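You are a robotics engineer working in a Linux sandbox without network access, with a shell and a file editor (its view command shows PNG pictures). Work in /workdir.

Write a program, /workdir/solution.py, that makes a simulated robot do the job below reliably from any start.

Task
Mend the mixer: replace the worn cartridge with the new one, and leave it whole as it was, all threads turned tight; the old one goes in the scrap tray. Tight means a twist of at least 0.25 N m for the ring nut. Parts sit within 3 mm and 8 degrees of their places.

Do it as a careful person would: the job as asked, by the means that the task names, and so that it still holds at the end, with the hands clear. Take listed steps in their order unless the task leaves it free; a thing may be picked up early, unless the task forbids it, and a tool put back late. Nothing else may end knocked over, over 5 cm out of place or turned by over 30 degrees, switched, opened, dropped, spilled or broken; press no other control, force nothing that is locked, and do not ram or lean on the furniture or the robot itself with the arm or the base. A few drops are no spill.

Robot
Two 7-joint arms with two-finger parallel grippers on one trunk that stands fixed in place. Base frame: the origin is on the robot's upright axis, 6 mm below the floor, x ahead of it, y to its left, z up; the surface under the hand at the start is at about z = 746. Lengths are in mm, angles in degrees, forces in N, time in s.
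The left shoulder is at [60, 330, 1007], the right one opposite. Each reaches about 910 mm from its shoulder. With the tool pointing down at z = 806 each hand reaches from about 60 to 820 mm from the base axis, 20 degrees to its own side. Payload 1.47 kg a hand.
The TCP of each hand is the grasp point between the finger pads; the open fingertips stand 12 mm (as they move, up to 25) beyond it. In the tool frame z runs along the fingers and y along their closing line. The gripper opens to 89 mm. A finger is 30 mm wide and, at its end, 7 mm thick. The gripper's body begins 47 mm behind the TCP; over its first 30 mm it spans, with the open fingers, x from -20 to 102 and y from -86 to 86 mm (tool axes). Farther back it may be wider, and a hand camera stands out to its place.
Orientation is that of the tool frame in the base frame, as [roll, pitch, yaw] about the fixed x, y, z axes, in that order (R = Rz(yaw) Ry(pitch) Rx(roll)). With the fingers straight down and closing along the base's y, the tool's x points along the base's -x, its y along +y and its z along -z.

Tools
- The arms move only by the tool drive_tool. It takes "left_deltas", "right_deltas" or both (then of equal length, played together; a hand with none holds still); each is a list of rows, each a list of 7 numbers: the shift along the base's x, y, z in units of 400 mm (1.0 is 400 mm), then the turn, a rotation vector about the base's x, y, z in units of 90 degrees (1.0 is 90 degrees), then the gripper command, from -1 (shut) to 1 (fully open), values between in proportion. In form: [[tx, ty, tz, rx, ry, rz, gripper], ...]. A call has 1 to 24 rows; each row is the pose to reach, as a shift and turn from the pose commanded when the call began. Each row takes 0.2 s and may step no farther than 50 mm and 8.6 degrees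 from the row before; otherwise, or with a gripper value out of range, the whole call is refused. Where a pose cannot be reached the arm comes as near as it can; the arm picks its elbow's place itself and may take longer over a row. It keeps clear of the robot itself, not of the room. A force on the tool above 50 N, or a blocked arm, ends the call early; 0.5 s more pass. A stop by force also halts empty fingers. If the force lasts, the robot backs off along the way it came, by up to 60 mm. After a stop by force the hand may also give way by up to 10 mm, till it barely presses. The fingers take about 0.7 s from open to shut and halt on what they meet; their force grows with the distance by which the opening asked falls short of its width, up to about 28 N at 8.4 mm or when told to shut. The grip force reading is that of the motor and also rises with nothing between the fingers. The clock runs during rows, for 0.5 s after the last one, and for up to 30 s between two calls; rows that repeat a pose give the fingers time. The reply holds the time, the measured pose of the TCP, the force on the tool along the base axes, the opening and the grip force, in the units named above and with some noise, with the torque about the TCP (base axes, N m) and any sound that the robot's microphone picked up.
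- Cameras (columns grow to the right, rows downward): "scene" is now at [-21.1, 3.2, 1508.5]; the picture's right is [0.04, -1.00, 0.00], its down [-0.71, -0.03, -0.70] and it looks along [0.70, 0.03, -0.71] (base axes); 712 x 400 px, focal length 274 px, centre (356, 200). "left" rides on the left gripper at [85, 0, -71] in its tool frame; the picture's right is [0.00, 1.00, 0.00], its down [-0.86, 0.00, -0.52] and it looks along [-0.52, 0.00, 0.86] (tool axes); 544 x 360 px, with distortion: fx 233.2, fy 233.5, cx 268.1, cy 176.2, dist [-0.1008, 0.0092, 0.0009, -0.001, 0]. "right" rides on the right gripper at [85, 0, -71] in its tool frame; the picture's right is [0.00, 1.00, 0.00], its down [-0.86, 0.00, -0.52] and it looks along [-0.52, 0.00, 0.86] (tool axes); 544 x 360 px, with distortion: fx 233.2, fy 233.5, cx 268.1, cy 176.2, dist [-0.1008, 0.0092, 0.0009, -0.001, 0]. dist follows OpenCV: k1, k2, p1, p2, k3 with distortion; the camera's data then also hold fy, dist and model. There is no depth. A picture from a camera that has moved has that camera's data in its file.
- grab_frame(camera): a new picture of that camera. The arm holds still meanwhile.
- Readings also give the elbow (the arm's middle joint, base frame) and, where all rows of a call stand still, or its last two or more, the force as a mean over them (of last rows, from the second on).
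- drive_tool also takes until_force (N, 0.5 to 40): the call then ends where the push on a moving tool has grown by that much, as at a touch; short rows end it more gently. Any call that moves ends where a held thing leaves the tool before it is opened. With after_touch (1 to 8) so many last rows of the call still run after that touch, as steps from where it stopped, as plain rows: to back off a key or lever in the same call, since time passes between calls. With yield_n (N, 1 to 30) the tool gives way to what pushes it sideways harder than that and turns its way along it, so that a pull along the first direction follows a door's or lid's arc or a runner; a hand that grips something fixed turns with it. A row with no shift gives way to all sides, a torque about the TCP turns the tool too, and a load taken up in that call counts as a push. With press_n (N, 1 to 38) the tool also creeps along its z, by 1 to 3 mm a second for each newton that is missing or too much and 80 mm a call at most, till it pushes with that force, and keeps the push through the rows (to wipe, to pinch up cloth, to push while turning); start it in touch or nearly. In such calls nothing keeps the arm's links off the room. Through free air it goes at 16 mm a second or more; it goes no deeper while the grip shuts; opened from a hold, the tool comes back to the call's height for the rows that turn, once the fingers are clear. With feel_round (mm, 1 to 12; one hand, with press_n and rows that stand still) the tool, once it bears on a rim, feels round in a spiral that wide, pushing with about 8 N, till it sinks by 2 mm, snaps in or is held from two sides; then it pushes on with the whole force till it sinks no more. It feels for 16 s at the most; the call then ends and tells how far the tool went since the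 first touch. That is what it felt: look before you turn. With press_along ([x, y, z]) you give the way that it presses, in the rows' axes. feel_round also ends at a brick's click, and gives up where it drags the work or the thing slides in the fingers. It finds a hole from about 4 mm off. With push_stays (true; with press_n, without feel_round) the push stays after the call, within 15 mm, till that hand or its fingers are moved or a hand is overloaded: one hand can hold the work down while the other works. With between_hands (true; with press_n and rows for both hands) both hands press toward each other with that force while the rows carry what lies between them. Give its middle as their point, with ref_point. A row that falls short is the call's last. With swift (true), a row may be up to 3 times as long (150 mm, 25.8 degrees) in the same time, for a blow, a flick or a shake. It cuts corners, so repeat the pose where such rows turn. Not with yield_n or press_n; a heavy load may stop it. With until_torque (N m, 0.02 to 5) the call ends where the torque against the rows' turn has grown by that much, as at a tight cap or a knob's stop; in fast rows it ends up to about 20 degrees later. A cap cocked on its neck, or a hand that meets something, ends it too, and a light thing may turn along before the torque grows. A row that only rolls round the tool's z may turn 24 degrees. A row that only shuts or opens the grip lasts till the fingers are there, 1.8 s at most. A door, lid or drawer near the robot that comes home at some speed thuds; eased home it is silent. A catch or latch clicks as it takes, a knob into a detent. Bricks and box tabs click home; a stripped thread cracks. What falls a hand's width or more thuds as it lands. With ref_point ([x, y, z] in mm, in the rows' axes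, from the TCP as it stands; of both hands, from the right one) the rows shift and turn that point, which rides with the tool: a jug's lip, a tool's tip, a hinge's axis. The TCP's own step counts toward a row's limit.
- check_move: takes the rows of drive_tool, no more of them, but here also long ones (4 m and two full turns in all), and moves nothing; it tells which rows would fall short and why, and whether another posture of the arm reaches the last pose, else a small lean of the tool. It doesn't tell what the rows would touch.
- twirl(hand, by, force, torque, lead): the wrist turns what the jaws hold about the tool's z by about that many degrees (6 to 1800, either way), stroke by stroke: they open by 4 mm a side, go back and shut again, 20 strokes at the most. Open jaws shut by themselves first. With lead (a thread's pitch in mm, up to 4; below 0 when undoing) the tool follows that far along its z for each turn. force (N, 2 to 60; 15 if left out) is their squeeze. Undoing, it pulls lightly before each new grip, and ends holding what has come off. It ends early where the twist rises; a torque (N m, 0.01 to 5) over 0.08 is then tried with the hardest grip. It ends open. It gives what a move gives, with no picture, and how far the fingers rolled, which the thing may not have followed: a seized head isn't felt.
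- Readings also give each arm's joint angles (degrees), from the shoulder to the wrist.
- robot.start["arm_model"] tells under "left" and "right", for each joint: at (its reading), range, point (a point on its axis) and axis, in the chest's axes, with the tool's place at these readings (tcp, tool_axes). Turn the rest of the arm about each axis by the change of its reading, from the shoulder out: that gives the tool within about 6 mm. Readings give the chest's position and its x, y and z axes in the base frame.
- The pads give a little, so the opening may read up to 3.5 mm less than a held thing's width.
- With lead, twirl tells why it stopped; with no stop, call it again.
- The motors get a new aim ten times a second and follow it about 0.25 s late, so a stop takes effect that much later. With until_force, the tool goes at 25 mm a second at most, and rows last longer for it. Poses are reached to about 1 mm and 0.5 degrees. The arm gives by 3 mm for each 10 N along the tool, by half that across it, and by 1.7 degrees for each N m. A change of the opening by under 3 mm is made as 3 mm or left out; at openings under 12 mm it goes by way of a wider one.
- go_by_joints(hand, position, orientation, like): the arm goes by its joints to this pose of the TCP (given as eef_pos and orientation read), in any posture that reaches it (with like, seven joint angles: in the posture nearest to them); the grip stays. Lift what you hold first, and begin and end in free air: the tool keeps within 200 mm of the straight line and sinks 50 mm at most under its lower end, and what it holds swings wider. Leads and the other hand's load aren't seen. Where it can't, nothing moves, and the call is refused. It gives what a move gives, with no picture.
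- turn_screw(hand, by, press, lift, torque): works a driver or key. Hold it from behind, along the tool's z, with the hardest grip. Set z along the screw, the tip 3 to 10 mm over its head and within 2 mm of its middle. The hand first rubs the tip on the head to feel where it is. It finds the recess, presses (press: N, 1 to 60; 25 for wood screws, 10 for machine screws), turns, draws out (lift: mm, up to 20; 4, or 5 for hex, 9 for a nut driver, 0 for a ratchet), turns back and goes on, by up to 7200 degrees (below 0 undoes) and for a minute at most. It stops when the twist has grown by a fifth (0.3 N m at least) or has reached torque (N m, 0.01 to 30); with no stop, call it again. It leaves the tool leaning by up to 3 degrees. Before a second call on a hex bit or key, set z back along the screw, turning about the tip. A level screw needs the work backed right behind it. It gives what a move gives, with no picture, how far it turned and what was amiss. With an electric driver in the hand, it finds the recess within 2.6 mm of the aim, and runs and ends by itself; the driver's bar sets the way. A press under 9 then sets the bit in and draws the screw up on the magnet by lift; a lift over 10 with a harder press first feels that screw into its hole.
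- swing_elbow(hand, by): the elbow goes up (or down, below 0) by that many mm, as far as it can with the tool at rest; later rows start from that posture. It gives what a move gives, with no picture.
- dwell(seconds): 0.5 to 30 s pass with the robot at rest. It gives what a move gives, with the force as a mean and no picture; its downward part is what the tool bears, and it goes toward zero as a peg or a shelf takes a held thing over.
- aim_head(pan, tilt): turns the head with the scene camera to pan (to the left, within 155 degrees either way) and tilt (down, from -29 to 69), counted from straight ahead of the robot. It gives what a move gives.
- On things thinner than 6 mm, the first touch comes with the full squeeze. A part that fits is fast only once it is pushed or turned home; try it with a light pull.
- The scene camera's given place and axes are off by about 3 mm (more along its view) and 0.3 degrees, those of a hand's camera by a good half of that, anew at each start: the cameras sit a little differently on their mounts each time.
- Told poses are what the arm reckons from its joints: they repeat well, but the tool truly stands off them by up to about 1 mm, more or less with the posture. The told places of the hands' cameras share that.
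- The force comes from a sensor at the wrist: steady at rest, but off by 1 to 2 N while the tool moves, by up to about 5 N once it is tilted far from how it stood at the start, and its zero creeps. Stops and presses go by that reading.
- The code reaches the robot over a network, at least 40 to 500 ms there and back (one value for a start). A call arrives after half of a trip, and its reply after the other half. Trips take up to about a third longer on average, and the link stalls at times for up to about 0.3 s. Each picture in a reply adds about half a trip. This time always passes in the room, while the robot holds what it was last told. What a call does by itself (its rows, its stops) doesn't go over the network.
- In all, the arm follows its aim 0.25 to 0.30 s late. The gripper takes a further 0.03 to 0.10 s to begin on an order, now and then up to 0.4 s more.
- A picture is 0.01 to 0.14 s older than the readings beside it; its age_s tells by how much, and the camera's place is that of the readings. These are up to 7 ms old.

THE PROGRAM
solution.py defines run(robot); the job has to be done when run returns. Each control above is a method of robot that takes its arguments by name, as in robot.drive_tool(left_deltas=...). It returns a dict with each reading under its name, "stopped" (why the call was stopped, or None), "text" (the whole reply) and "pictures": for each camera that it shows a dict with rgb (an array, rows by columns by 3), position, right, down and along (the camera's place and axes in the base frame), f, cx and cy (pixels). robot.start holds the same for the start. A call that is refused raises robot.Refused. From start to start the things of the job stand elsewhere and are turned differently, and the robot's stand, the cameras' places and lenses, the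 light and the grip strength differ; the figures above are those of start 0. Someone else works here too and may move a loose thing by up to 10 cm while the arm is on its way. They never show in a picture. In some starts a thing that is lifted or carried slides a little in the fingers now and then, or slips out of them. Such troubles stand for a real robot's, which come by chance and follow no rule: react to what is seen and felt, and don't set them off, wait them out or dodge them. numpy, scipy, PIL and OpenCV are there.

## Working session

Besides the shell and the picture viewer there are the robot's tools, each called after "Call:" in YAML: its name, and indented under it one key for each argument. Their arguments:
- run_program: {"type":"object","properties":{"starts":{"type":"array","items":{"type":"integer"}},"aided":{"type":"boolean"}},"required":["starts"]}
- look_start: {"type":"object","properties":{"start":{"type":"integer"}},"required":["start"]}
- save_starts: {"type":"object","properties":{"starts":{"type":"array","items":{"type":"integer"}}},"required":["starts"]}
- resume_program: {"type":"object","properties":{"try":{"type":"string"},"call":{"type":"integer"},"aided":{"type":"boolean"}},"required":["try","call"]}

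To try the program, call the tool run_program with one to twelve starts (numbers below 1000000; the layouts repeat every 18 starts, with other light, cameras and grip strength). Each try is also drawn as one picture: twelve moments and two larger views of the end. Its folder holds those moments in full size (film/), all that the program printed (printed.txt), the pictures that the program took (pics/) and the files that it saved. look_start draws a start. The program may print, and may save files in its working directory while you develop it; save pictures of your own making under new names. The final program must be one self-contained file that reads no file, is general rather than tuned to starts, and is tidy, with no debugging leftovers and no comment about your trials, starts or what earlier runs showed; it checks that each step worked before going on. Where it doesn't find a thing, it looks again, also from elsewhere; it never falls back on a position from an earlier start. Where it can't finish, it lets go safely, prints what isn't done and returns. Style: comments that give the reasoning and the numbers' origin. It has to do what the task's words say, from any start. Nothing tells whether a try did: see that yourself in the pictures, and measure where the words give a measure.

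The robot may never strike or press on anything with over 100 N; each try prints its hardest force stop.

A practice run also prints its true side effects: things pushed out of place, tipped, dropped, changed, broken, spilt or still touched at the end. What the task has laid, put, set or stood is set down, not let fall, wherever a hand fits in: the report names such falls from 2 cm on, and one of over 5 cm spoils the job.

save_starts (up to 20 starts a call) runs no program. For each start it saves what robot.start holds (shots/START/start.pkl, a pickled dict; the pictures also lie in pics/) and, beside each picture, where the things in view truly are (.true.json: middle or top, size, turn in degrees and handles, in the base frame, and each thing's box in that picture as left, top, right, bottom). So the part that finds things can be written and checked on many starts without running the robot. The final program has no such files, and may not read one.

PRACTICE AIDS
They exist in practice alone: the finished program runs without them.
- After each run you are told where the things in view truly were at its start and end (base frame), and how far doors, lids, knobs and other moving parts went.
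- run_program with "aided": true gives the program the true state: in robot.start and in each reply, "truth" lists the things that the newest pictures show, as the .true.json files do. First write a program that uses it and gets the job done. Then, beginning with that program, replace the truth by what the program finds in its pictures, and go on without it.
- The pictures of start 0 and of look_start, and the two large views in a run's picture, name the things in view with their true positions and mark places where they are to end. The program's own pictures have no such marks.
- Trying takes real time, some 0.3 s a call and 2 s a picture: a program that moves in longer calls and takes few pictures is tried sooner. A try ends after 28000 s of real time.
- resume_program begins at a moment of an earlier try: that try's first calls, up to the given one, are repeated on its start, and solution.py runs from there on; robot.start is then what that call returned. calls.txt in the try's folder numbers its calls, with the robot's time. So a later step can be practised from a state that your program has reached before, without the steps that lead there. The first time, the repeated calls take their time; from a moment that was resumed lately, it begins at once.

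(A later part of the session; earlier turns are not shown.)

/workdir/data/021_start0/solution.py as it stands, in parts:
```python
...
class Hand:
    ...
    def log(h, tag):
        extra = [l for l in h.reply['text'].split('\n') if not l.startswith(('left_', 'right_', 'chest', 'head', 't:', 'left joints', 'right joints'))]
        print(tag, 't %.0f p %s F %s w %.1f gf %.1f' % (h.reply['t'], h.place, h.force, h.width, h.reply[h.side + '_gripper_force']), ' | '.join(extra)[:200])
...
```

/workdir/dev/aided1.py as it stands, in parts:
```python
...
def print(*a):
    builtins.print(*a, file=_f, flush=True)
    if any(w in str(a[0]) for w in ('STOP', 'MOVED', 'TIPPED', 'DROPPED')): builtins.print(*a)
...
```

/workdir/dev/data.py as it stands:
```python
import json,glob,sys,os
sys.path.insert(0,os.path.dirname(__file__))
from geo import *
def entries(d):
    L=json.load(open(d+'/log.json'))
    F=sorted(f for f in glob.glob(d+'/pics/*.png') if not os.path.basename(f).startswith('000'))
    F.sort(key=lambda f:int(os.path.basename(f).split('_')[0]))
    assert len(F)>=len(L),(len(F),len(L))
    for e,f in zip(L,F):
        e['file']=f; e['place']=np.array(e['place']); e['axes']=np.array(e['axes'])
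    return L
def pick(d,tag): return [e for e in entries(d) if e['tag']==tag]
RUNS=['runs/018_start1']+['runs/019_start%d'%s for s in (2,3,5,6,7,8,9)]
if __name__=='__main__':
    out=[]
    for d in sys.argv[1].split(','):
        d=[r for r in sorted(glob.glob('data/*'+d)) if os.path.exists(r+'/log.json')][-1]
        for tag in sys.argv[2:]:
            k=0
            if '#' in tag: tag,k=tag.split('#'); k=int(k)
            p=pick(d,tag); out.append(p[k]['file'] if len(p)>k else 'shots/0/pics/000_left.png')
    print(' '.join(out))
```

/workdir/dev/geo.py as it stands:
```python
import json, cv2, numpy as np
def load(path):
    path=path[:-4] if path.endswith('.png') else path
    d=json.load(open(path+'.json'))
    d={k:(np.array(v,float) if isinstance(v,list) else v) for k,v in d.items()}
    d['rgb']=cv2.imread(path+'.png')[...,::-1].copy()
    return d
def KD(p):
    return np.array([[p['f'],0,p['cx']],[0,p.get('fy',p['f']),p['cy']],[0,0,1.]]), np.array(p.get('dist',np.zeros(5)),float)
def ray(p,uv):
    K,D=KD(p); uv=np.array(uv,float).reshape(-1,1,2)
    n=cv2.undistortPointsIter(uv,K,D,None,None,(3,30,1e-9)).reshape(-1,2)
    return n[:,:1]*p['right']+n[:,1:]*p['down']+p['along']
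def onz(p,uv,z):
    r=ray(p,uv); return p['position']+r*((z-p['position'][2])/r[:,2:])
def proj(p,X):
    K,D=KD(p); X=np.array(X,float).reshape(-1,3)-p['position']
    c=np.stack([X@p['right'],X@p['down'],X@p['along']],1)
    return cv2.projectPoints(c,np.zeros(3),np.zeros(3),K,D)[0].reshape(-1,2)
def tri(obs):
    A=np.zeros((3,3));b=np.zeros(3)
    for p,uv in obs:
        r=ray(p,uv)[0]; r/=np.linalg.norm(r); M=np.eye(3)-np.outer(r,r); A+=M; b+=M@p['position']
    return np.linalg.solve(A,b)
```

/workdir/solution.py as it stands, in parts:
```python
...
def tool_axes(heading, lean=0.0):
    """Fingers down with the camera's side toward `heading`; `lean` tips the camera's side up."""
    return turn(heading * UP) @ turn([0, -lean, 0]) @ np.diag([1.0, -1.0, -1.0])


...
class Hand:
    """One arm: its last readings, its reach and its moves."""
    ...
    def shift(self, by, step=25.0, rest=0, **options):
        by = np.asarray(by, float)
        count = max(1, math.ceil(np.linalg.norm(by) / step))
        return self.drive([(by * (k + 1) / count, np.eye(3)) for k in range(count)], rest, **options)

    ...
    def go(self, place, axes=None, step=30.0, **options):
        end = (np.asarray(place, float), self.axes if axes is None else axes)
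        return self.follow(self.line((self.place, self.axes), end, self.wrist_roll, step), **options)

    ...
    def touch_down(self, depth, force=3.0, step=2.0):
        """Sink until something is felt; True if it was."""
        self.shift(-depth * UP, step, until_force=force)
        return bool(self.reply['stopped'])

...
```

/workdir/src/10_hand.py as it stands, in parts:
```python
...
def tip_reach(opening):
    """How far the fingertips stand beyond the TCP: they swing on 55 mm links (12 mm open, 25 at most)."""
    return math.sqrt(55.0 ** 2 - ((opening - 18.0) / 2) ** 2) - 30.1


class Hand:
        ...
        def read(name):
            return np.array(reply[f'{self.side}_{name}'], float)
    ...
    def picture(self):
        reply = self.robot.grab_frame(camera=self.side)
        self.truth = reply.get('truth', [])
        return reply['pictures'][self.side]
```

View /workdir/pics/m.png

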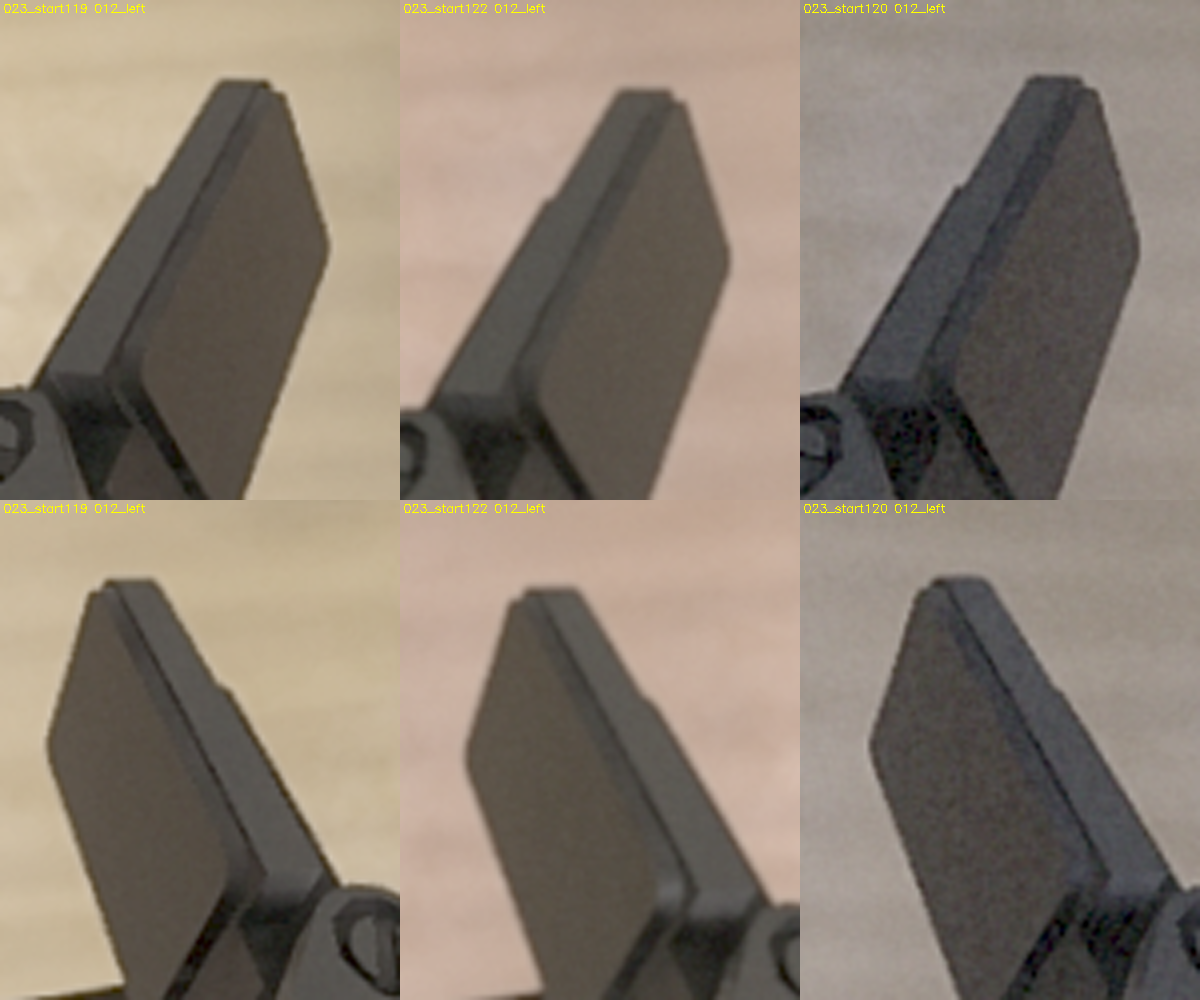

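```bash
cd /workdir && python3 - <<'EOF'
import sys,pickle; sys.path.insert(0,'dev')
from data import *
from scipy.spatial.transform import Rotation
np.set_printoptions(suppress=True,precision=4)
for side in ('left','right'):
  V=[]
  for s in range(18):
    r=pickle.load(open(f'shots/{s}/start.pkl','rb')); p=r['pictures'][side]
    A=Rotation.from_euler('xyz',r[side+'_orientation'],degrees=True).as_matrix()
    V.append(np.r_[A.T@(np.array(p['position'])-r[side+'_eef_pos']),A.T@p['along'],A.T@p['right']])
  print(np.mean(V,0),np.std(V,0))
print(p.keys(), type(p['position']), p['rgb'].dtype, [k for k in r])
V=[]
for e in entries('data/021_start0'):
    p=load(e['file']); A=e['axes']; print(e['tag'][:14],(A.T@(p['position']-e['place'])).round(1),end='; ')
EOF
```

```text
[ 84.7862  -0.0345 -71.7836  -0.5168  -0.0001   0.8561  -0.0003   1.
  -0.    ] [0.0814 0.1548 0.199  0.0006 0.0011 0.0003 0.0011 0.     0.0007]
[ 84.8978   1.2844 -68.7553  -0.5168  -0.0002   0.8561  -0.0003   1.
  -0.    ] [0.1695 0.1422 0.1588 0.0006 0.0011 0.0004 0.0014 0.     0.0008]
dict_keys(['position', 'right', 'down', 'along', 'f', 'cx', 'cy', 'fy', 'dist', 'model', 'age_s', 'rgb']) <class 'numpy.ndarray'> uint8 ['stopped', 'text', 't', 'left_eef_pos', 'left_orientation', 'left_wrist_force', 'left_wrist_torque', 'left_grip_width', 'left_gripper_force', 'left_joint angles', 'left_elbow', 'right_eef_pos', 'right_orientation', 'right_wrist_force', 'right_wrist_torque', 'right_grip_width', 'right_gripper_force', 'right_joint angles', 'right_elbow', 'chest position', 'chest axes', 'head pan, tilt', 'pictures', 'arm_model']
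survey [ 84.8   0.8 -68.8]; survey [ 84.8   1.8 -69.6]; survey [ 84.7  -0.  -72. ]; survey [ 84.1  -0.1 -70.5]; mixer [ 84.8  -0.1 -72.1]; calib [ 84.6  -0.5 -71.7]; calib [ 84.9   0.1 -71.4]; calib [ 84.8   0.  -71.4]; calib [ 84.7  -0.1 -71.9]; calib [ 84.8  -0.4 -72. ]; over tap lever [ 84.7   0.2 -71.8]; around tap lev [ 84.7   0.2 -71.6]; gripped tap le [ 84.8  -0.1 -71.6]; lifted tap lev [ 84.7  -0.3 -71.5]; carried tap le [ 84.8  -0.4 -71.6]; set tap lever [ 84.8  -0.1 -71.7]; overset tap le [ 84.8  -0.2 -72.1]; over dome cove [ 84.8  -0.1 -71.7]; around dome co [ 84.8  -0.1 -71.7]; gripped dome c [ 84.7  -0.1 -71.8]; lifted dome co [ 84.5  -0.  -71.6]; carried dome c [ 84.9  -0.  -71.8]; set dome cover [ 84.6  -0.3 -71.4]; overset dome c [ 84.9   0.3 -72.5]; over hot stop  [ 84.6  -0.4 -71.7]; around hot sto [ 84.9  -0.3 -71.8]; gripped hot st [ 85.   -0.3 -71.9]; lifted hot sto [ 85.1  -0.3 -71.8]; carried hot st [ 84.7  -0.1 -71.8]; set hot stop r [ 84.6  -0.2 -71.9]; overset hot st [ 85.1   0.2 -71.8]; over ring nut [ 84.4   0.1 -70.1]; around ring nu [ 84.9  -0.4 -71.8]; lifted ring nu [ 84.6  -0.3 -71.8]; carried ring n [ 84.3  -0.  -71.1]; set ring nut [ 84.8   0.1 -72. ]; overset ring n [ 85.4  -0.  -72.1]; over worn cart [ 84.7  -0.2 -71.7]; around worn ca [ 84.5  -0.3 -71.9]; gripped worn c [ 84.8  -0.3 -71.8]; lifted worn ca [ 84.8   0.1 -71.7]; carried worn c [ 84.8   0.2 -71.8]; set worn cartr [ 84.6   0.3 -71.4]; overset worn c [ 84.9  -0.4 -72.2]; seat [ 84.9   0.2 -71.3]; seat [ 85.   -0.3 -71.4]; approach worn  [ 84.5  -0.1 -71.9]; aroundtable wo [ 84.8   0.2 -72. ]; grippedtable w [ 84.8   0.1 -71.9]; hover worn car [ 84.8  -0.  -71.6]; done worn cart [ 85.   -0.2 -71.3]; approach ring  [ 84.8  -0.4 -72.2]; aroundtable ri [ 85.1  -0.3 -71.6]; grippedtable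 r [ 84.8  -0.3 -71.7]; hover ring nut [ 84.9  -0.7 -71.2]; laid ring nut [ 84.8  -0.1 -71.6]; done ring nut [ 85.1  -0.3 -71.7]; approach hot s [ 85.   -0.  -71.3]; aroundtable ho [ 85.   -0.  -71.6]; grippedtable h [ 85.    0.1 -71.7]; hover hot stop [ 84.6   0.1 -72. ]; done hot stop  [ 84.8  -0.2 -72.3]; approach dome  [ 84.5   0.5 -72.2]; aroundtable do [ 85.3  -0.4 -71.8]; grippedtable d [ 85.2  -0.3 -71.9]; hover dome cov [ 85.   -0.2 -71.4]; laid dome cove [ 84.3  -0.3 -71.8]; released dome  [ 84.4  -0.3 -71.9]; done dome cove [ 84.9  -0.1 -71.7]; approach tap l [ 85.   -0.1 -72. ]; aroundtable ta [ 84.9  -0.2 -71.9]; grippedtable t [ 84.8  -0.2 -71.9]; hover tap leve [ 84.5   0.1 -71.7]; laid tap lever [ 84.8  -0.1 -71.8]; released tap l [ 84.8  -0.1 -71.8]; done tap lever [ 84.8  -0.  -71.6]; 
```

```bash
cd /workdir && mkdir -p old && cp src/10_hand.py old/hand1.py && git init -q . 2>/dev/null; cat > src/00_geometry.py <<'EOF'
"""Replaces the worn cartridge of a mixer tap.

Lever, dome, stop ring and ring nut come off and are parked on the table, the worn cartridge goes into the scrap
tray, the new one into the tap, and the four parts go back. Every thing is found by laying its outline over the hand
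cameras' pictures: on the table before it is gripped, and again in the fingers before it is put anywhere.
Lengths are in mm, angles in degrees, forces in N; poses are 4 x 4 matrices.
"""
import math
from functools import cached_property

import cv2
import numpy as np
from numpy.linalg import inv, norm
from scipy.linalg import expm
from scipy.spatial.transform import Rotation

X, Y, UP = np.eye(3)


class Trouble(Exception):
    """A step failed and the program knows no way on."""


class Lost(Exception):
    """The carried part has left the fingers."""


# ------------------------------------------------------------------------------------------------ geometry

def wrap(angle):
    return (angle + 180.0) % 360.0 - 180.0


def bearing(vector):
    return math.degrees(math.atan2(vector[1], vector[0]))


def at(xy, z):
    return np.array([xy[0], xy[1], z], float)


def frame(place=(0, 0, 0), axes=np.eye(3)):
    pose = np.eye(4)
    pose[:3, :3], pose[:3, 3] = axes, place
    return pose


def turn(rotvec, about=(0, 0, 0)):
    axes = Rotation.from_rotvec(rotvec, degrees=True).as_matrix()
    return frame(about - axes @ about, axes)


def rotvec_of(pose):
    return Rotation.from_matrix(pose[:3, :3]).as_rotvec(degrees=True)


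def place_of(pose):
    return pose[:3, 3].copy()


def heading_of(pose):
    return bearing(pose[:3, 0])


def tilt_of(pose):
    return math.degrees(math.acos(np.clip(pose[2, 2], -1, 1)))


def raised(pose, by):
    return frame(by * UP) @ pose


def moved(pose, points):
    return np.asarray(points, float) @ pose[:3, :3].T + pose[:3, 3]


def apart(a, b):
    """Level distance between two poses."""
    return norm(a[:2, 3] - b[:2, 3])


def standing(place, heading=0.0):
    return frame(place) @ turn(heading * UP)


def tool_pose(place, heading, lean=0.0):
    """Fingers down with the camera's side toward `heading`; `lean` tips the camera's side up."""
    return standing(place, heading) @ turn(-lean * Y) @ turn(180 * X)


# The ways in which a fit may change a pose, each scaled to how far off the pose is likely to be.

def slide(by):
    return frame(by) - np.eye(4)


def swing(rotvec, about):
    cross = np.cross(np.eye(3), np.radians(rotvec))
    return frame(-cross @ about, np.eye(3) + cross) - np.eye(4)


def grow(share, about):
    return frame(-share * about, (1 + share) * np.eye(3)) - np.eye(4)


EOF
cat > src/20_view.py <<'EOF'
# ------------------------------------------------------------------------------------------------ pictures

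def tip_reach(opening):
    """How far the fingertips stand beyond the TCP: they swing on 55 mm links (12 mm open, 25 at most)."""
    return math.sqrt(55.0 ** 2 - ((opening - 18.0) / 2) ** 2) - 30.1


def camera_pose(picture):
    return frame(picture['position'], np.column_stack([picture[axis] for axis in ('right', 'down', 'along')]))


class View:
    """A hand camera's picture, with the tool's pose, the camera's place on the tool and the fingers' opening."""

    def __init__(self, picture, tool, mount, opening):
        self.rgb, self.tool, self.opening = picture['rgb'], tool, opening
        self.camera = tool @ mount
        self.eye = place_of(self.camera)
        self.focal = np.array([picture['f'], picture.get('fy', picture['f'])])
        self.centre = np.array([picture['cx'], picture['cy']])
        self.dist = picture.get('dist', np.zeros(5))
        self.rows, self.columns = self.rgb.shape[:2]

    def project(self, points):
        local = moved(inv(self.camera), points)
        x, y = np.moveaxis(local[..., :2] / np.maximum(local[..., 2:], 1.0), -1, 0)
        k1, k2, p1, p2, k3 = self.dist
        r2 = np.minimum(x * x + y * y, 4.0)
        radial = 1 + r2 * (k1 + r2 * (k2 + r2 * k3)) + 2 * (p1 * y + p2 * x)
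        return np.stack([x * radial + p2 * r2, y * radial + p1 * r2], -1) * self.focal + self.centre

    def index(self, pixels):
        """Row and column of the nearest pixel; what falls outside the picture lands on its border."""
        column, row = np.moveaxis(np.rint(np.clip(pixels, 0, [self.columns - 1, self.rows - 1])).astype(int), -1, 0)
        return row, column

    @cached_property
    def cover(self):
        """0 where the room shows, 1 on the fingers and their links, 2 on the gripper's body and the border."""
        cover = np.zeros((self.rows, self.columns), np.uint8)
        half, tip = self.opening / 2, tip_reach(self.opening)
        for side in (-1, 1):
            corners = [(17, half - 2, tip + 1), (17, half + 10, tip + 1), (-16, half - 2, tip), (-16, half - 2, -70),
                       (16, half + 22, tip - 44), (16, 64 + half / 2, -55), (0, 64 + half / 2, -70)]
            pixels = self.project(moved(self.tool, np.multiply(corners, [1, side, 1])))
            cv2.fillPoly(cover, [np.int32(pixels[[1, 0, 2, 3, 6, 5, 4]])], 1)
        cover[-36:] = cover[:3] = cover[:, :3] = cover[:, -3:] = 2
        return cover

    def shows(self, points):
        """Which points the gripper leaves in sight. The camera sits midway, so no finger hides what is between them."""
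        between = np.abs(moved(inv(self.tool), points)[..., 1]) < self.opening / 2 - 0.5
        return self.cover[self.index(self.project(points))] <= between

    @cached_property
    def tones(self):
        """Log colours, so that an edge counts the same in light and shade; the 14 keeps the grain of black down."""
        return cv2.GaussianBlur(np.log(self.rgb.astype(np.float32) + 14), (0, 0), 0.8)

    @cached_property
    def hues(self):
        """Log red/green and log blue/green, less the camera's colour cast as the grey gripper body shows it."""
        tones = np.log(cv2.GaussianBlur(self.rgb.astype(np.float32), (0, 0), 1.0) + 4)
        hues = tones[..., ::2] - tones[..., 1:2]
        middle = self.columns // 2
        return hues - np.median(hues[-6:, middle - 60:middle + 60], axis=(0, 1))

    @cached_property
    def slopes(self):
        """The colour gradient's products xx, xy, yy, in units of the picture's grain (most of it is bare table)."""
        dx, dy = (cv2.Scharr(self.tones, cv2.CV_32F, *order) for order in ((1, 0), (0, 1)))
        slopes = np.dstack([(dx * dx).sum(2), (dx * dy).sum(2), (dy * dy).sum(2)])
        return slopes / max(np.percentile(slopes[::3, ::3, 0] + slopes[::3, ::3, 2], 40), 0.02)

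    def steepness(self, pixels, normals):
        """How strong an edge runs across each normal, for a row of pixels per normal."""
        xx, xy, yy = np.moveaxis(cv2.remap(self.slopes, np.float32(pixels), None, cv2.INTER_CUBIC), -1, 0)
        nx, ny = normals[:, :1], normals[:, 1:]
        across = xx * nx * nx + 2 * xy * nx * ny + yy * ny * ny
        return np.sqrt(np.maximum(across - 2 * (xx + yy - across), 0))

    @cached_property
    def edge_maps(self):
        """For each of 12 directions, near 1 within a pixel or two of a thin edge that runs that way."""
        xx, xy, yy = np.moveaxis(self.slopes, -1, 0)
        angle, size = np.arctan2(2 * xy, xx - yy) / 2, np.sqrt(np.hypot(2 * xy, xx - yy))
        thin = cv2.Canny(np.int16(20 * size * np.cos(angle)), np.int16(20 * size * np.sin(angle)), 40, 70, L2gradient=True)
        worth = (thin > 0) * np.minimum(size / 6, 1)
        maps = [worth * np.clip(4 * np.cos(2 * (angle - k * math.pi / 12)) - 2.6, 0, 1) for k in range(12)]
        return np.array([cv2.GaussianBlur(cv2.dilate(m, np.ones((3, 3))), (0, 0), 0.8) for m in maps], np.float16)


class Shape:
    """A thing's form about the middle of its foot: a turned profile (radius, height; from the foot outward, up and
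    inward again) and blocks along its x (from x, to x, half width, bottom, top, rise toward the far end)."""

    SPACING = 2.5
    RAY = np.cumsum(np.linspace(0.8, 4.5, 45))

    def __init__(self, profile=(), blocks=(), lines=(), scale=1.0):
        self.profile = scale * np.array(profile, float).reshape(-1, 2)
        self.blocks = scale * np.array(blocks, float).reshape(-1, 6)
        lines = list(scale * np.array(lines, float))
        for x0, x1, half, z0, z1, rise in self.blocks:
            corners = np.array([(x, y, z + up) for x, up in ((x0, 0), (x1, rise)) for y in (-half, half) for z in (z0, z1)])
            lines += [corners[[k, k + bit]] for k in range(8) for bit in (1, 2, 4) if not k & bit]
        steps = np.diff(self.profile, axis=0)
        bends = wrap(np.diff([bearing(step) for step in steps]))
        rims = [corner for corner, bend in zip(self.profile[1:], bends) if abs(bend) > 40]
        self.creases = [self.line(*ends) for ends in lines] + [self.rim(*corner) for corner in rims]
        self.section = np.zeros((800, 400), np.uint8)                      # the profile's area, 5 cells to the mm
        if len(self.profile):
            cv2.fillPoly(self.section, [np.int32(np.rint(5 * self.profile + [0, 1]))], 1)
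            self.section = cv2.erode(self.section, np.ones((5, 5)))

    def line(self, start, end):
        count = max(1, round(norm(end - start) / self.SPACING))
        shares = (np.arange(count)[:, None] + 0.5) / count
        return np.hstack([start + shares * (end - start), np.tile((end - start) / norm(end - start), (count, 1))])

    def rim(self, radius, height):
        angles = np.linspace(0, 2 * math.pi, max(8, round(2 * math.pi * radius / self.SPACING)), endpoint=False)
        cos, sin = np.cos(angles), np.sin(angles)
        return np.column_stack([radius * cos, radius * sin, 0 * cos + height, -sin, cos, 0 * cos])

    def holds(self, points):
        x, y, z = np.moveaxis(points, -1, 0)
        inside = self.section[np.clip(5 * z + 1.5, 0, 799).astype(int), np.clip(5 * np.hypot(x, y) + 0.5, 0, 399).astype(int)] > 0
        for x0, x1, half, z0, z1, rise in self.blocks:
            level = z - rise * (x - x0) / (x1 - x0)
            inside |= np.min([x - x0, x1 - x, half - np.abs(y), level - z0, z1 - level], axis=0) > 0.15
        return inside

    def outline(self, pose, view):
        """The creases and the round walls' contours that the view can see: points and their normals in the picture."""
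        eye = moved(inv(pose), view.eye)
        pieces = list(self.creases)
        for (r0, z0), (r1, z1) in zip(self.profile, self.profile[1:]):
            cos = (r0 + (r1 - r0) * (eye[2] - z0) / (z1 - z0)) / max(norm(eye[:2]), 1e-6) if z1 > z0 else 2
            if abs(cos) < 1:
                for angle in math.atan2(eye[1], eye[0]) + math.acos(cos) * np.array([-1, 1]):
                    way = np.array([math.cos(angle), math.sin(angle)])
                    pieces.append(self.line(at(r0 * way, z0), at(r1 * way, z1)))
        points, tangents = np.hsplit(np.vstack(pieces), 2)
        sights = (eye - points) / norm(eye - points, axis=1, keepdims=True)
        seen = ~self.holds(points[:, None] + self.RAY[:, None] * sights[:, None]).any(1) & view.shows(moved(pose, points))
        points, ahead = moved(pose, points[seen]), moved(pose, points[seen] + tangents[seen])
        along = view.project(ahead) - view.project(points)
        return points, along[:, ::-1] * [1, -1] / (norm(along, axis=1, keepdims=True) + 1e-9)

    def scores(self, pose, view, shifts):
        """How much of the outline lies on edges of the picture (0 to 1), for each shift of the pose."""
        points, normals = self.outline(pose, view)
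        ways = np.rint(np.arctan2(normals[:, 1], normals[:, 0]) * 12 / math.pi).astype(int) % 12
        hits = view.edge_maps[(ways, *view.index(view.project(points + shifts[:, None])))]
        return hits.sum(1, dtype=float) / (len(points) + 5)

    def fit(self, pose, views, freedoms, reaches=(4, 3, 2, 2, 1.5)):
        """Draws the outline onto the nearest edges, looking `reaches` pixels to either side in turn.
        Gives the pose and the share of the outline that has an edge within a pixel."""
        freedoms, amounts, start = np.array(freedoms), np.zeros(len(freedoms)), pose
        for reach in reaches:
            offsets = np.arange(-reach, reach + 0.01, 0.125)
            rates, gaps, weights = [], [], []
            for view in views:
                points, normals = self.outline(pose, view)
                if not len(points):
                    continue
                pixels = view.project(points)
                steep = view.steepness(pixels[:, None] + offsets[:, None] * normals[:, None], normals)
                peaks = (steep[:, 1:-1] >= steep[:, :-2]) & (steep[:, 1:-1] > steep[:, 2:])
                worth = peaks * np.maximum(steep[:, 1:-1] - 1.5, 0)
                best = np.argmax(np.sqrt(worth) * np.exp(-(offsets[1:-1] / reach) ** 2), axis=1)
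                gaps.append(offsets[1:-1][best])
                weights.append(np.minimum(worth[np.arange(len(best)), best] / 3, 1))
                nudged = np.array([view.project(points + 0.01 * moved(way, points)) for way in freedoms])
                rates.append(100 * ((nudged - pixels) * normals).sum(2).T)
            if not rates:
                return pose, 0.0
            rates, gaps, weights = np.vstack(rates), np.hstack(gaps), np.hstack(weights)
            step = np.zeros(len(freedoms))
            for _ in range(5):
                trust = weights / (1 + ((gaps - rates @ step) / (0.3 * reach)) ** 2)
                step = np.linalg.solve(rates.T * trust @ rates + np.eye(len(step)), rates.T @ (trust * gaps) - amounts)
            amounts += step
            pose = expm(np.tensordot(amounts, freedoms, 1)) @ start
        return pose, float((weights * (np.abs(gaps - rates @ step) < 1)).sum() / (len(gaps) + 5))


# The contour of the fully open fingers as their camera sees it, in the tool's axes.
FINGERS = Shape(lines=[np.multiply(ends, [1, side, 1]) for side in (-1, 1) for ends in (
    ((11, 44.5, 12), (-11, 44.5, 12)), ((-15, 44.5, 8), (-15, 44.5, -28)),
    ((15, 47, 11.5), (15, 51, 11.5)), ((15, 52, 9), (15, 52, -3)))])


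EOF
cat > dev/lib.py <<'EOF'
import sys, os, glob, json, pickle
sys.path.insert(0, os.path.dirname(__file__))
from data import entries, pick
from geo import load
ROOT = os.path.dirname(os.path.dirname(os.path.abspath(__file__)))
for f in sorted(glob.glob(ROOT + '/src/*.py')):
    exec(compile(open(f).read(), f, 'exec'))
np.set_printoptions(suppress=True, precision=2, linewidth=200)
_A = np.array([[0, -0.8561, -0.5168], [1, 0, 0], [0, -0.5168, 0.8561]])
TOLD = {'left': frame([84.79, -0.03, -71.78], _A), 'right': frame([84.9, 1.28, -68.76], _A)}
def rawview(e, mount=None):
    p = load(e['file']); t = TOLD[e['side']]
    return View(p, camera_pose(p) @ inv(t), t if mount is None else mount, e['width'])
def truth(L):
    k = {}
    for e in L:
        for t in e['truth']: k[t['name']] = t
    return k
def draw(view, items, box=None, sc=4, gam=0.7, pad=12, label=''):
    P = [view.project(s.outline(p, view)[0]) for s, p in items]
    if box is None:
        A = np.vstack(P); c = (A.min(0) + A.max(0)) / 2; h = (A.max(0) - A.min(0)).max() / 2 + pad
        box = (c[0] - h, c[1] - h, c[0] + h, c[1] + h); sc = sc * 100 / (2 * h)
    M = np.array([[sc, 0, -sc * box[0]], [0, sc, -sc * box[1]]], float)
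    im = cv2.warpAffine((255 * (view.rgb[..., ::-1] / 255.) ** gam).astype(np.uint8), M, (round(sc * (box[2] - box[0])), round(sc * (box[3] - box[1]))), flags=cv2.INTER_CUBIC)
    for Q, col in zip(P, ((0, 255, 0), (255, 0, 255), (255, 255, 0), (0, 0, 255)) * 3):
        for q in Q: cv2.circle(im, tuple(int(round(v)) for v in (q - box[:2]) * sc), 1, col, -1)
    cv2.putText(im, label, (3, 12), 0, 0.45, (0, 255, 255), 1)
    return im
def sheet(ims, cols, out='pics/m.png'):
    h = max(i.shape[0] for i in ims); w = max(i.shape[1] for i in ims)
    M = np.zeros((-(-len(ims) // cols) * h, cols * w, 3), np.uint8)
    for k, i in enumerate(ims): M[k // cols * h:k // cols * h + i.shape[0], k % cols * w:k % cols * w + i.shape[1]] = i if i.ndim == 3 else i[..., None]
    cv2.imwrite(os.path.join(ROOT, out), M)
SURV = sorted(glob.glob(ROOT + '/data/02[23]_*'))
EOF
rm src/10_hand.py
cat > dev/t1.py <<'EOF'
from lib import *
V=[rawview(entries(d)[k]) for d in SURV for k in (0,3)]
def mk(p):
    z1,xb,zf,yo=p
    return Shape(lines=[np.multiply(ends, [1, side, 1]) for side in (-1, 1) for ends in (
    ((11, 44.4, z1), (-11, 44.4, z1)), ((xb, 44.4, 6), (xb, 44.4, -28)),
    ((15, 47, zf), (15, 51, zf)), ((15, yo, 9), (15, yo, -2)))])
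Shape.SPACING=1.0
p=np.array([12,-15,11.5,52.])
for it in range(4):
    S=mk(p); O=[];G=[]
    for v in V:
        P,q=S.fit(v.tool,[v],[slide(3*v.tool[:3,k]) for k in range(3)],(9,6,4,3,2,2))
        O.append(np.r_[place_of(inv(v.tool)@P),q])
    O=np.array(O); print(p,O.mean(0),O.std(0))
    # per-parameter best with the mean offset removed
    for k in range(4):
        sc=[]
        ds=np.arange(-2,2.01,0.1)
        for d in ds:
            pp=p.copy(); pp[k]+=d; S2=mk(pp); t=0
            for v,o in zip(V,O):
                pts,n=S2.outline(v.tool@frame(o[:3]-O.mean(0)[:3]*[1,0,1]),v); t+=np.sqrt(v.steepness(v.project(pts)[:,None],n)).sum()
            sc.append(t)
        p[k]+=ds[np.argmax(sc)]
print(O[:12])
sheet([draw(v,[(S,v.tool@frame(o[:3])),(S,v.tool)],(120,195,200,310),5) for v,o in list(zip(V,O))[:4]],4)
EOF
time python3 dev/t1.py
```

```text
[ 12.  -15.   11.5  52. ] [-0. -0. -0.  0.] [0. 0. 0. 0.]Traceback (most recent call last):
  File "/workdir/dev/t1.py", line 23, in <module>
    pts,n=S2.outline(v.tool@frame(o[:3]-O.mean(0)[:3]*[1,0,1]),v); t+=np.sqrt(v.steepness(v.project(pts)[:,None],n)).sum()
                                                                              ~~~~~~~~~~~^^^^^^^^^^^^^^^^^^^^^^^^^^
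  File "/workdir/src/20_view.py", line 77, in steepness
    xx, xy, yy = np.moveaxis(cv2.remap(self.slopes, np.float32(pixels), None, cv2.INTER_CUBIC), -1, 0)
                             ~~~~~~~~~^^^^^^^^^^^^^^^^^^^^^^^^^^^^^^^^^^^^^^^^^^^^^^^^^^^^^^^^
cv2.error: OpenCV(4.12.0) /io/opencv/modules/imgproc/src/imgwarp.cpp:1703: error: (-215:Assertion failed) !_map1.empty() in function 'remap'


real	0m0.666s
user	0m0.687s
sys	0m0.098s
```

View /workdir/pics/m.png

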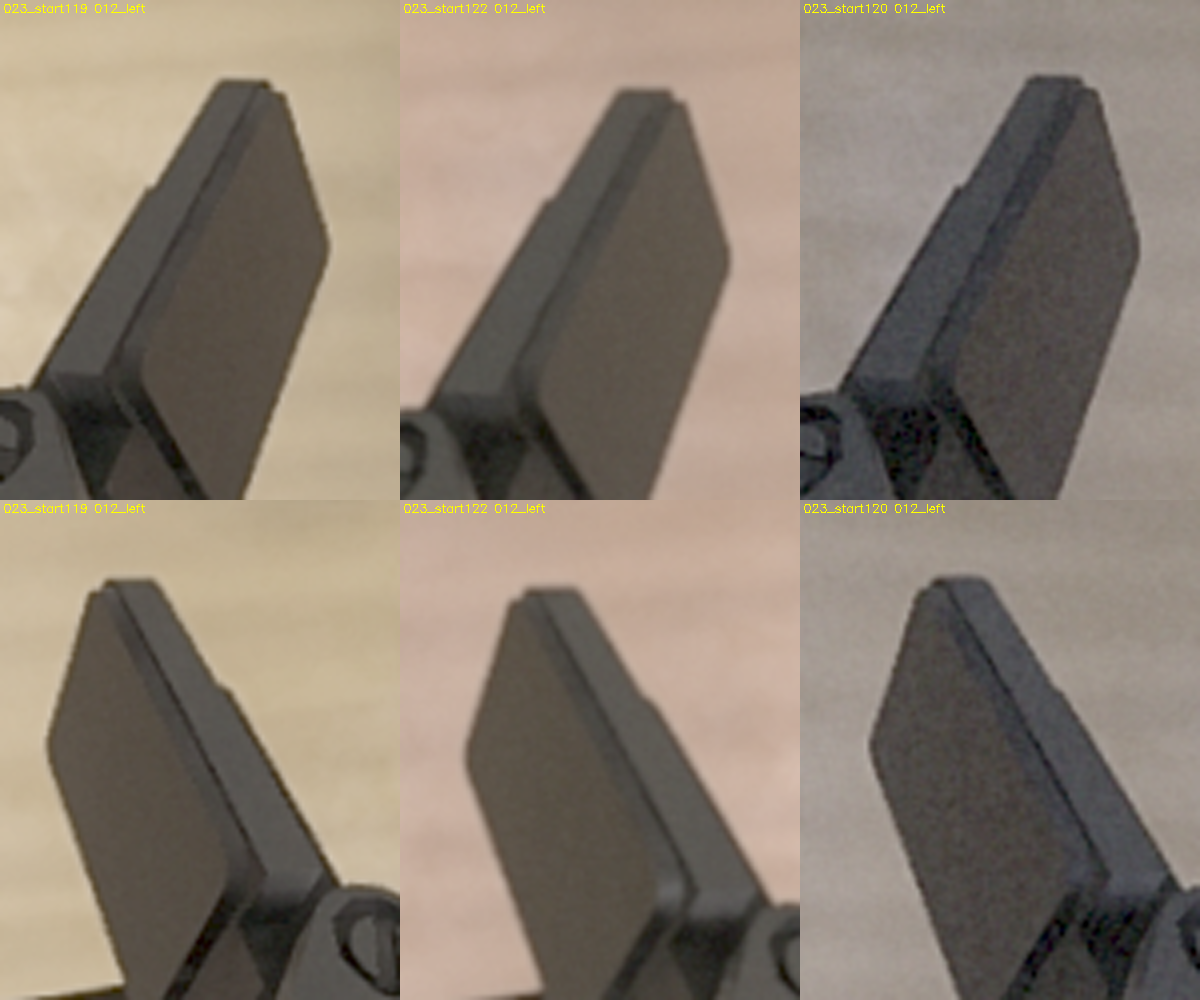

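```bash
cd /workdir && python3 - <<'EOF'
s=open('src/20_view.py').read()
a=s.index("    @cached_property\n    def tones"); b=s.index("    @cached_property\n    def hues")
s=s[:a]+s[b:]
s=s.replace('''        dx, dy = (cv2.Scharr(self.tones, cv2.CV_32F, *order) for order in ((1, 0), (0, 1)))
''','''        smooth = cv2.GaussianBlur(self.rgb.astype(np.float32), (0, 0), 0.8)
        light = cv2.GaussianBlur(smooth, (0, 0), 6) + 25                   # so that edges in the shade count too
        dx, dy = (cv2.Scharr(smooth, cv2.CV_32F, *order) / light for order in ((1, 0), (0, 1)))
''')
open('src/20_view.py','w').write(s)
EOF
sed -i 's/^def mk(p):/for v in V: v.cover=0*v.cover\ndef mk(p):/' dev/t1.py; time python3 dev/t1.py
```

```text
[ 12.  -15.   11.5  52. ] [ 0.61  0.53 -0.65  0.87] [1.06 1.58 2.46 0.06]
[ 11.4 -14.1  11.5  52.1] [-0.05  0.53 -0.01  0.92] [1.07 1.57 2.46 0.01]
[ 11.4 -14.1  11.5  52. ] [ 0.    0.53 -0.03  0.92] [1.07 1.57 2.46 0.01]
[ 11.4 -14.1  11.5  52. ] [ 0.    0.53 -0.03  0.92] [1.07 1.57 2.46 0.01]
[[ 1.03  1.05 -0.24  0.94]
 [-0.89  0.07  0.09  0.93]
 [ 0.14  1.82  1.63  0.94]
 [ 0.48 -1.56 -1.51  0.91]
 [ 0.56  3.26  0.43  0.93]
 [-1.5  -2.09 -1.63  0.93]
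 [ 0.9   0.84  3.01  0.92]
 [-1.03 -0.74  2.62  0.93]
 [ 0.06  2.03  1.87  0.93]
 [ 1.09 -1.81 -3.94  0.93]
 [-0.36  2.24 -3.47  0.92]
 [-0.64  1.19 -1.39  0.93]]
real	0m13.020s
user	0m15.005s
sys	0m0.113s
```

View /workdir/pics/m.png

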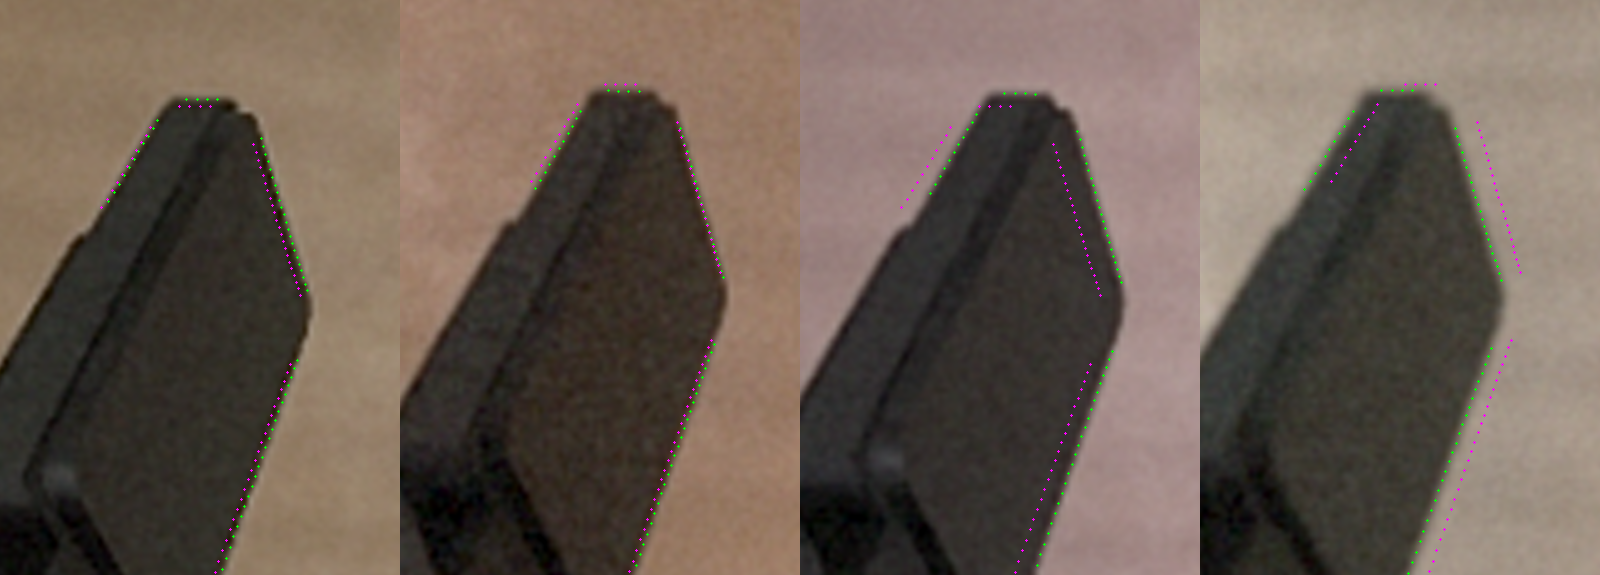

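```bash
cd /workdir && python3 - <<'EOF'
s=open('src/20_view.py').read()
a=s.index("# The contour of the fully open")
s=s[:a]+'''# The contour of the fully open fingers as their camera sees it, in the tool's axes.
FINGERS = Shape(lines=[np.multiply(ends, [1, side, 1]) for side in (-1, 1) for ends in (
    ((11, 44.4, 11.4), (-11, 44.4, 11.4)), ((-14.1, 44.4, 6), (-14.1, 44.4, -28)),
    ((15, 46.5, 11.5), (15, 51, 11.5)), ((15, 52, 9), (15, 52, -2)))])


def true_mount(view):
    """The camera sits some mm off its told place; the open fingers in its picture show by how much."""
    view.cover = np.zeros_like(view.cover)
    seen, match = FINGERS.fit(view.tool, [view], [slide(6 * axis) for axis in (X, Y, UP)], (12, 9, 6, 4, 3, 2, 2))
    if match < 0.6:
        raise Trouble('a hand camera does not show its fingers')
    return inv(seen) @ view.camera


'''
open('src/20_view.py','w').write(s)
EOF
cat >> dev/lib.py <<'EOF'
def session(d):
    L = entries(d); M = {}
    for e in L:
        if e['side'] not in M and e['width'] > 88: M[e['side']] = true_mount(rawview(e))
    for e in L: e['mount'] = M[e['side']]
    return L
def view(e): return rawview(e, e['mount'])
def tune(mk, p, obs, names, span=1.5, step=0.1, only=None):
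    """obs: (view, pose) ; coordinate scan on the model's numbers"""
    for k in only or names:
        ds = np.arange(-span, span + 1e-6, step); sc = []
        for d in ds:
            q = dict(p); q[k] += d; S = mk(q); t = 0; n = 0
            for v, P in obs:
                pts, nn = S.outline(P, v)
                if len(pts): t += np.sqrt(v.steepness(v.project(pts)[:, None], nn)).sum(); n += len(pts)
            sc.append(t / n)
        sc = np.convolve(np.pad(sc, 1, 'edge'), [.25, .5, .25], 'valid')
        p[k] = round(p[k] + ds[np.argmax(sc)], 2)
    return p
EOF
cat > dev/t2.py <<'EOF'
from lib import *
def mk(p):
    g=type('o',(),p)
    return Shape([(0,g.pt),(g.rb,g.pt),(g.rb,79.3),(24.65,79.4),(24.65,100),(23.5,106),(20,111.5),(20,114.5),(20,g.hs),(g.rt,g.ht),(g.rg,g.ht),(g.rg,g.ht+.3),(0,g.ht+.3)],
      [(g.px0,g.px1,g.pw,0,g.pt,0),(20,g.sx,g.sw,g.sz-g.st,g.sz,g.sr),(17,g.hx,g.hw,g.hz-g.hth,g.hz,g.hr)])
p=dict(pt=4,rb=23,hs=136,rt=18,ht=139.2,rg=7,px0=-48,px1=48,pw=58,sx=105,sw=11,sz=55,st=12,sr=14,hx=78,hw=10,hz=137,hth=7,hr=6)
ims=[]
for d in (SURV[0],SURV[11]):
    L=session(d); k=truth(L); T=k['new cartridge']['foot_top_z'][0]; s=(k['tap lever']['foot_top_z'][1]-T)/142.8
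    P=standing(at(k['dome cover']['centre'],T),k['dome cover']['yaw']-90)@np.diag([s,s,s,1])
    for e in L[-3:]: ims.append(draw(view(e),[(mk(p),P)],sc=6))
sheet(ims,3)
EOF
python3 dev/t2.py
```

```text
(no output)
```

View /workdir/pics/m.png

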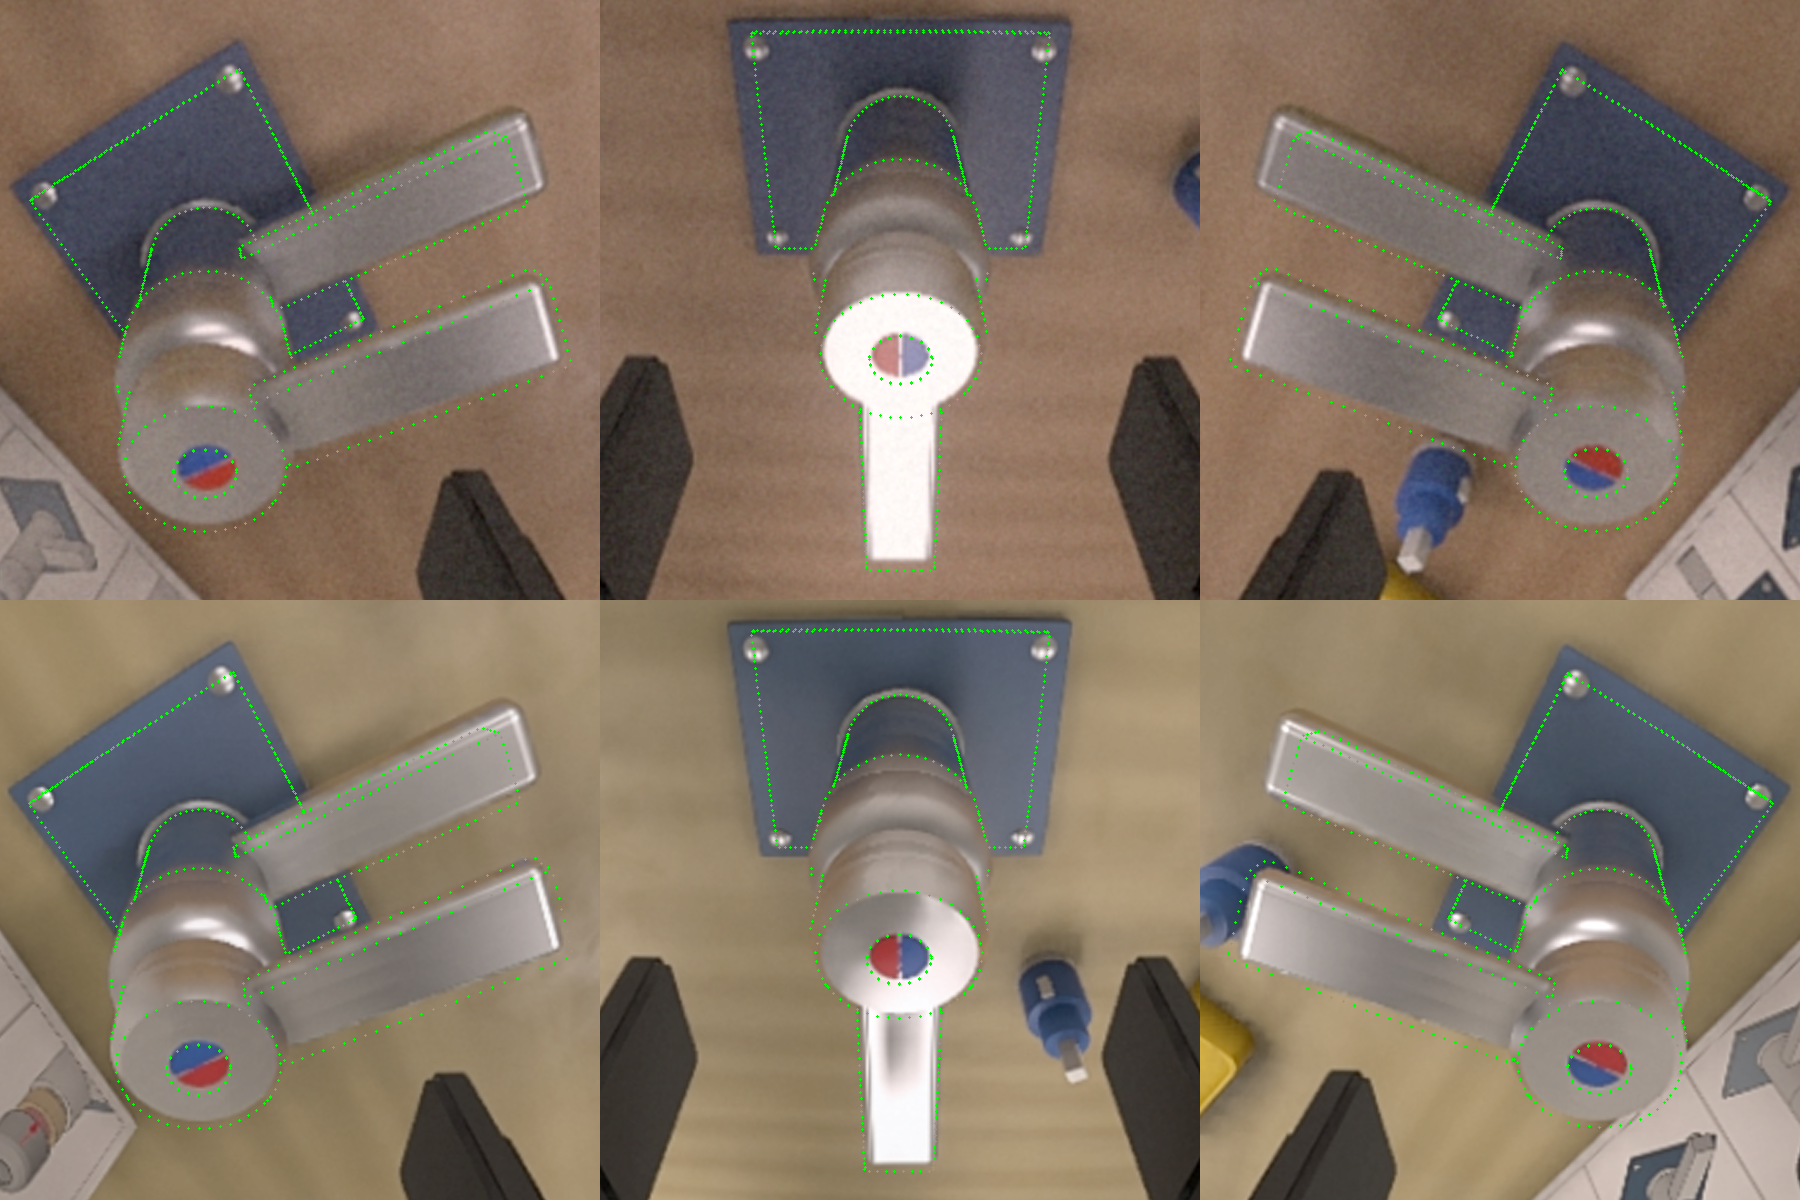

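```bash
cd /workdir && cat > dev/collect2.py <<'EOF'
import json
LOG = []
def run(robot):
    try:
        job(robot)
    finally:
        json.dump(LOG, open('log.json', 'w'))

def job(robot):
    L, R = Hand(robot, 'left'), Hand(robot, 'right')
    known = {}
    def shot(h, tag):
        h.shift([0, 0, 0], rest=2)
        p = h.picture()
        for t in h.truth: known[t['name']] = t
        LOG.append(dict(tag=tag, side=h.side, place=list(h.place), axes=h.axes.tolist(), width=h.width, truth=h.truth, pos=list(p['position'])))
    R.go([350, -400, 1050], tool_axes(0), step=45)
    L.go([480, 330, 1060], tool_axes(0, 31), step=45); shot(L, 'survey')
    d = known['dome cover']; M = at(d['centre'], known['tap lever']['foot_top_z'][1])
    for hd, lean, dist in [(-135, 0, 25), (-135, 0, 90), (-90, 30, 60), (-90, -20, 40), (-45, 0, 25), (-45, 0, 90), (0, 25, 30), (0, 50, 50), (0, 31, 100), (45, 0, 90), (45, 0, 25), (90, 30, 60), (90, -20, 40), (135, 0, 25), (135, 0, 90)]:
        A = tool_axes(hd - 10, lean)
        L.go(M - dist * A[:, 2] - [15, 0, 0], A); shot(L, 'calib')
    for hd in (90, 0, -90):
        A = tool_axes(hd - 10)
        L.go(M + 30 * UP - 85 * A[:, 0] - [25, 0, 0], A); shot(L, 'calib')
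    T = known['new cartridge']['foot_top_z'][0]
    L.go([560, 420, 950], tool_axes(0))
    for w in (89, 45, 20):
        L.opening = w; L.go([560, 420, T + 32], tool_axes(0), rest=4); L.touch_down(25, force=2, step=1); print(w, T, L.place, L.width, L.place[2] - tip_reach(L.width), L.force)
EOF
cat old/hand1.py dev/collect2.py > solution.py
```

```text
(no output)
```

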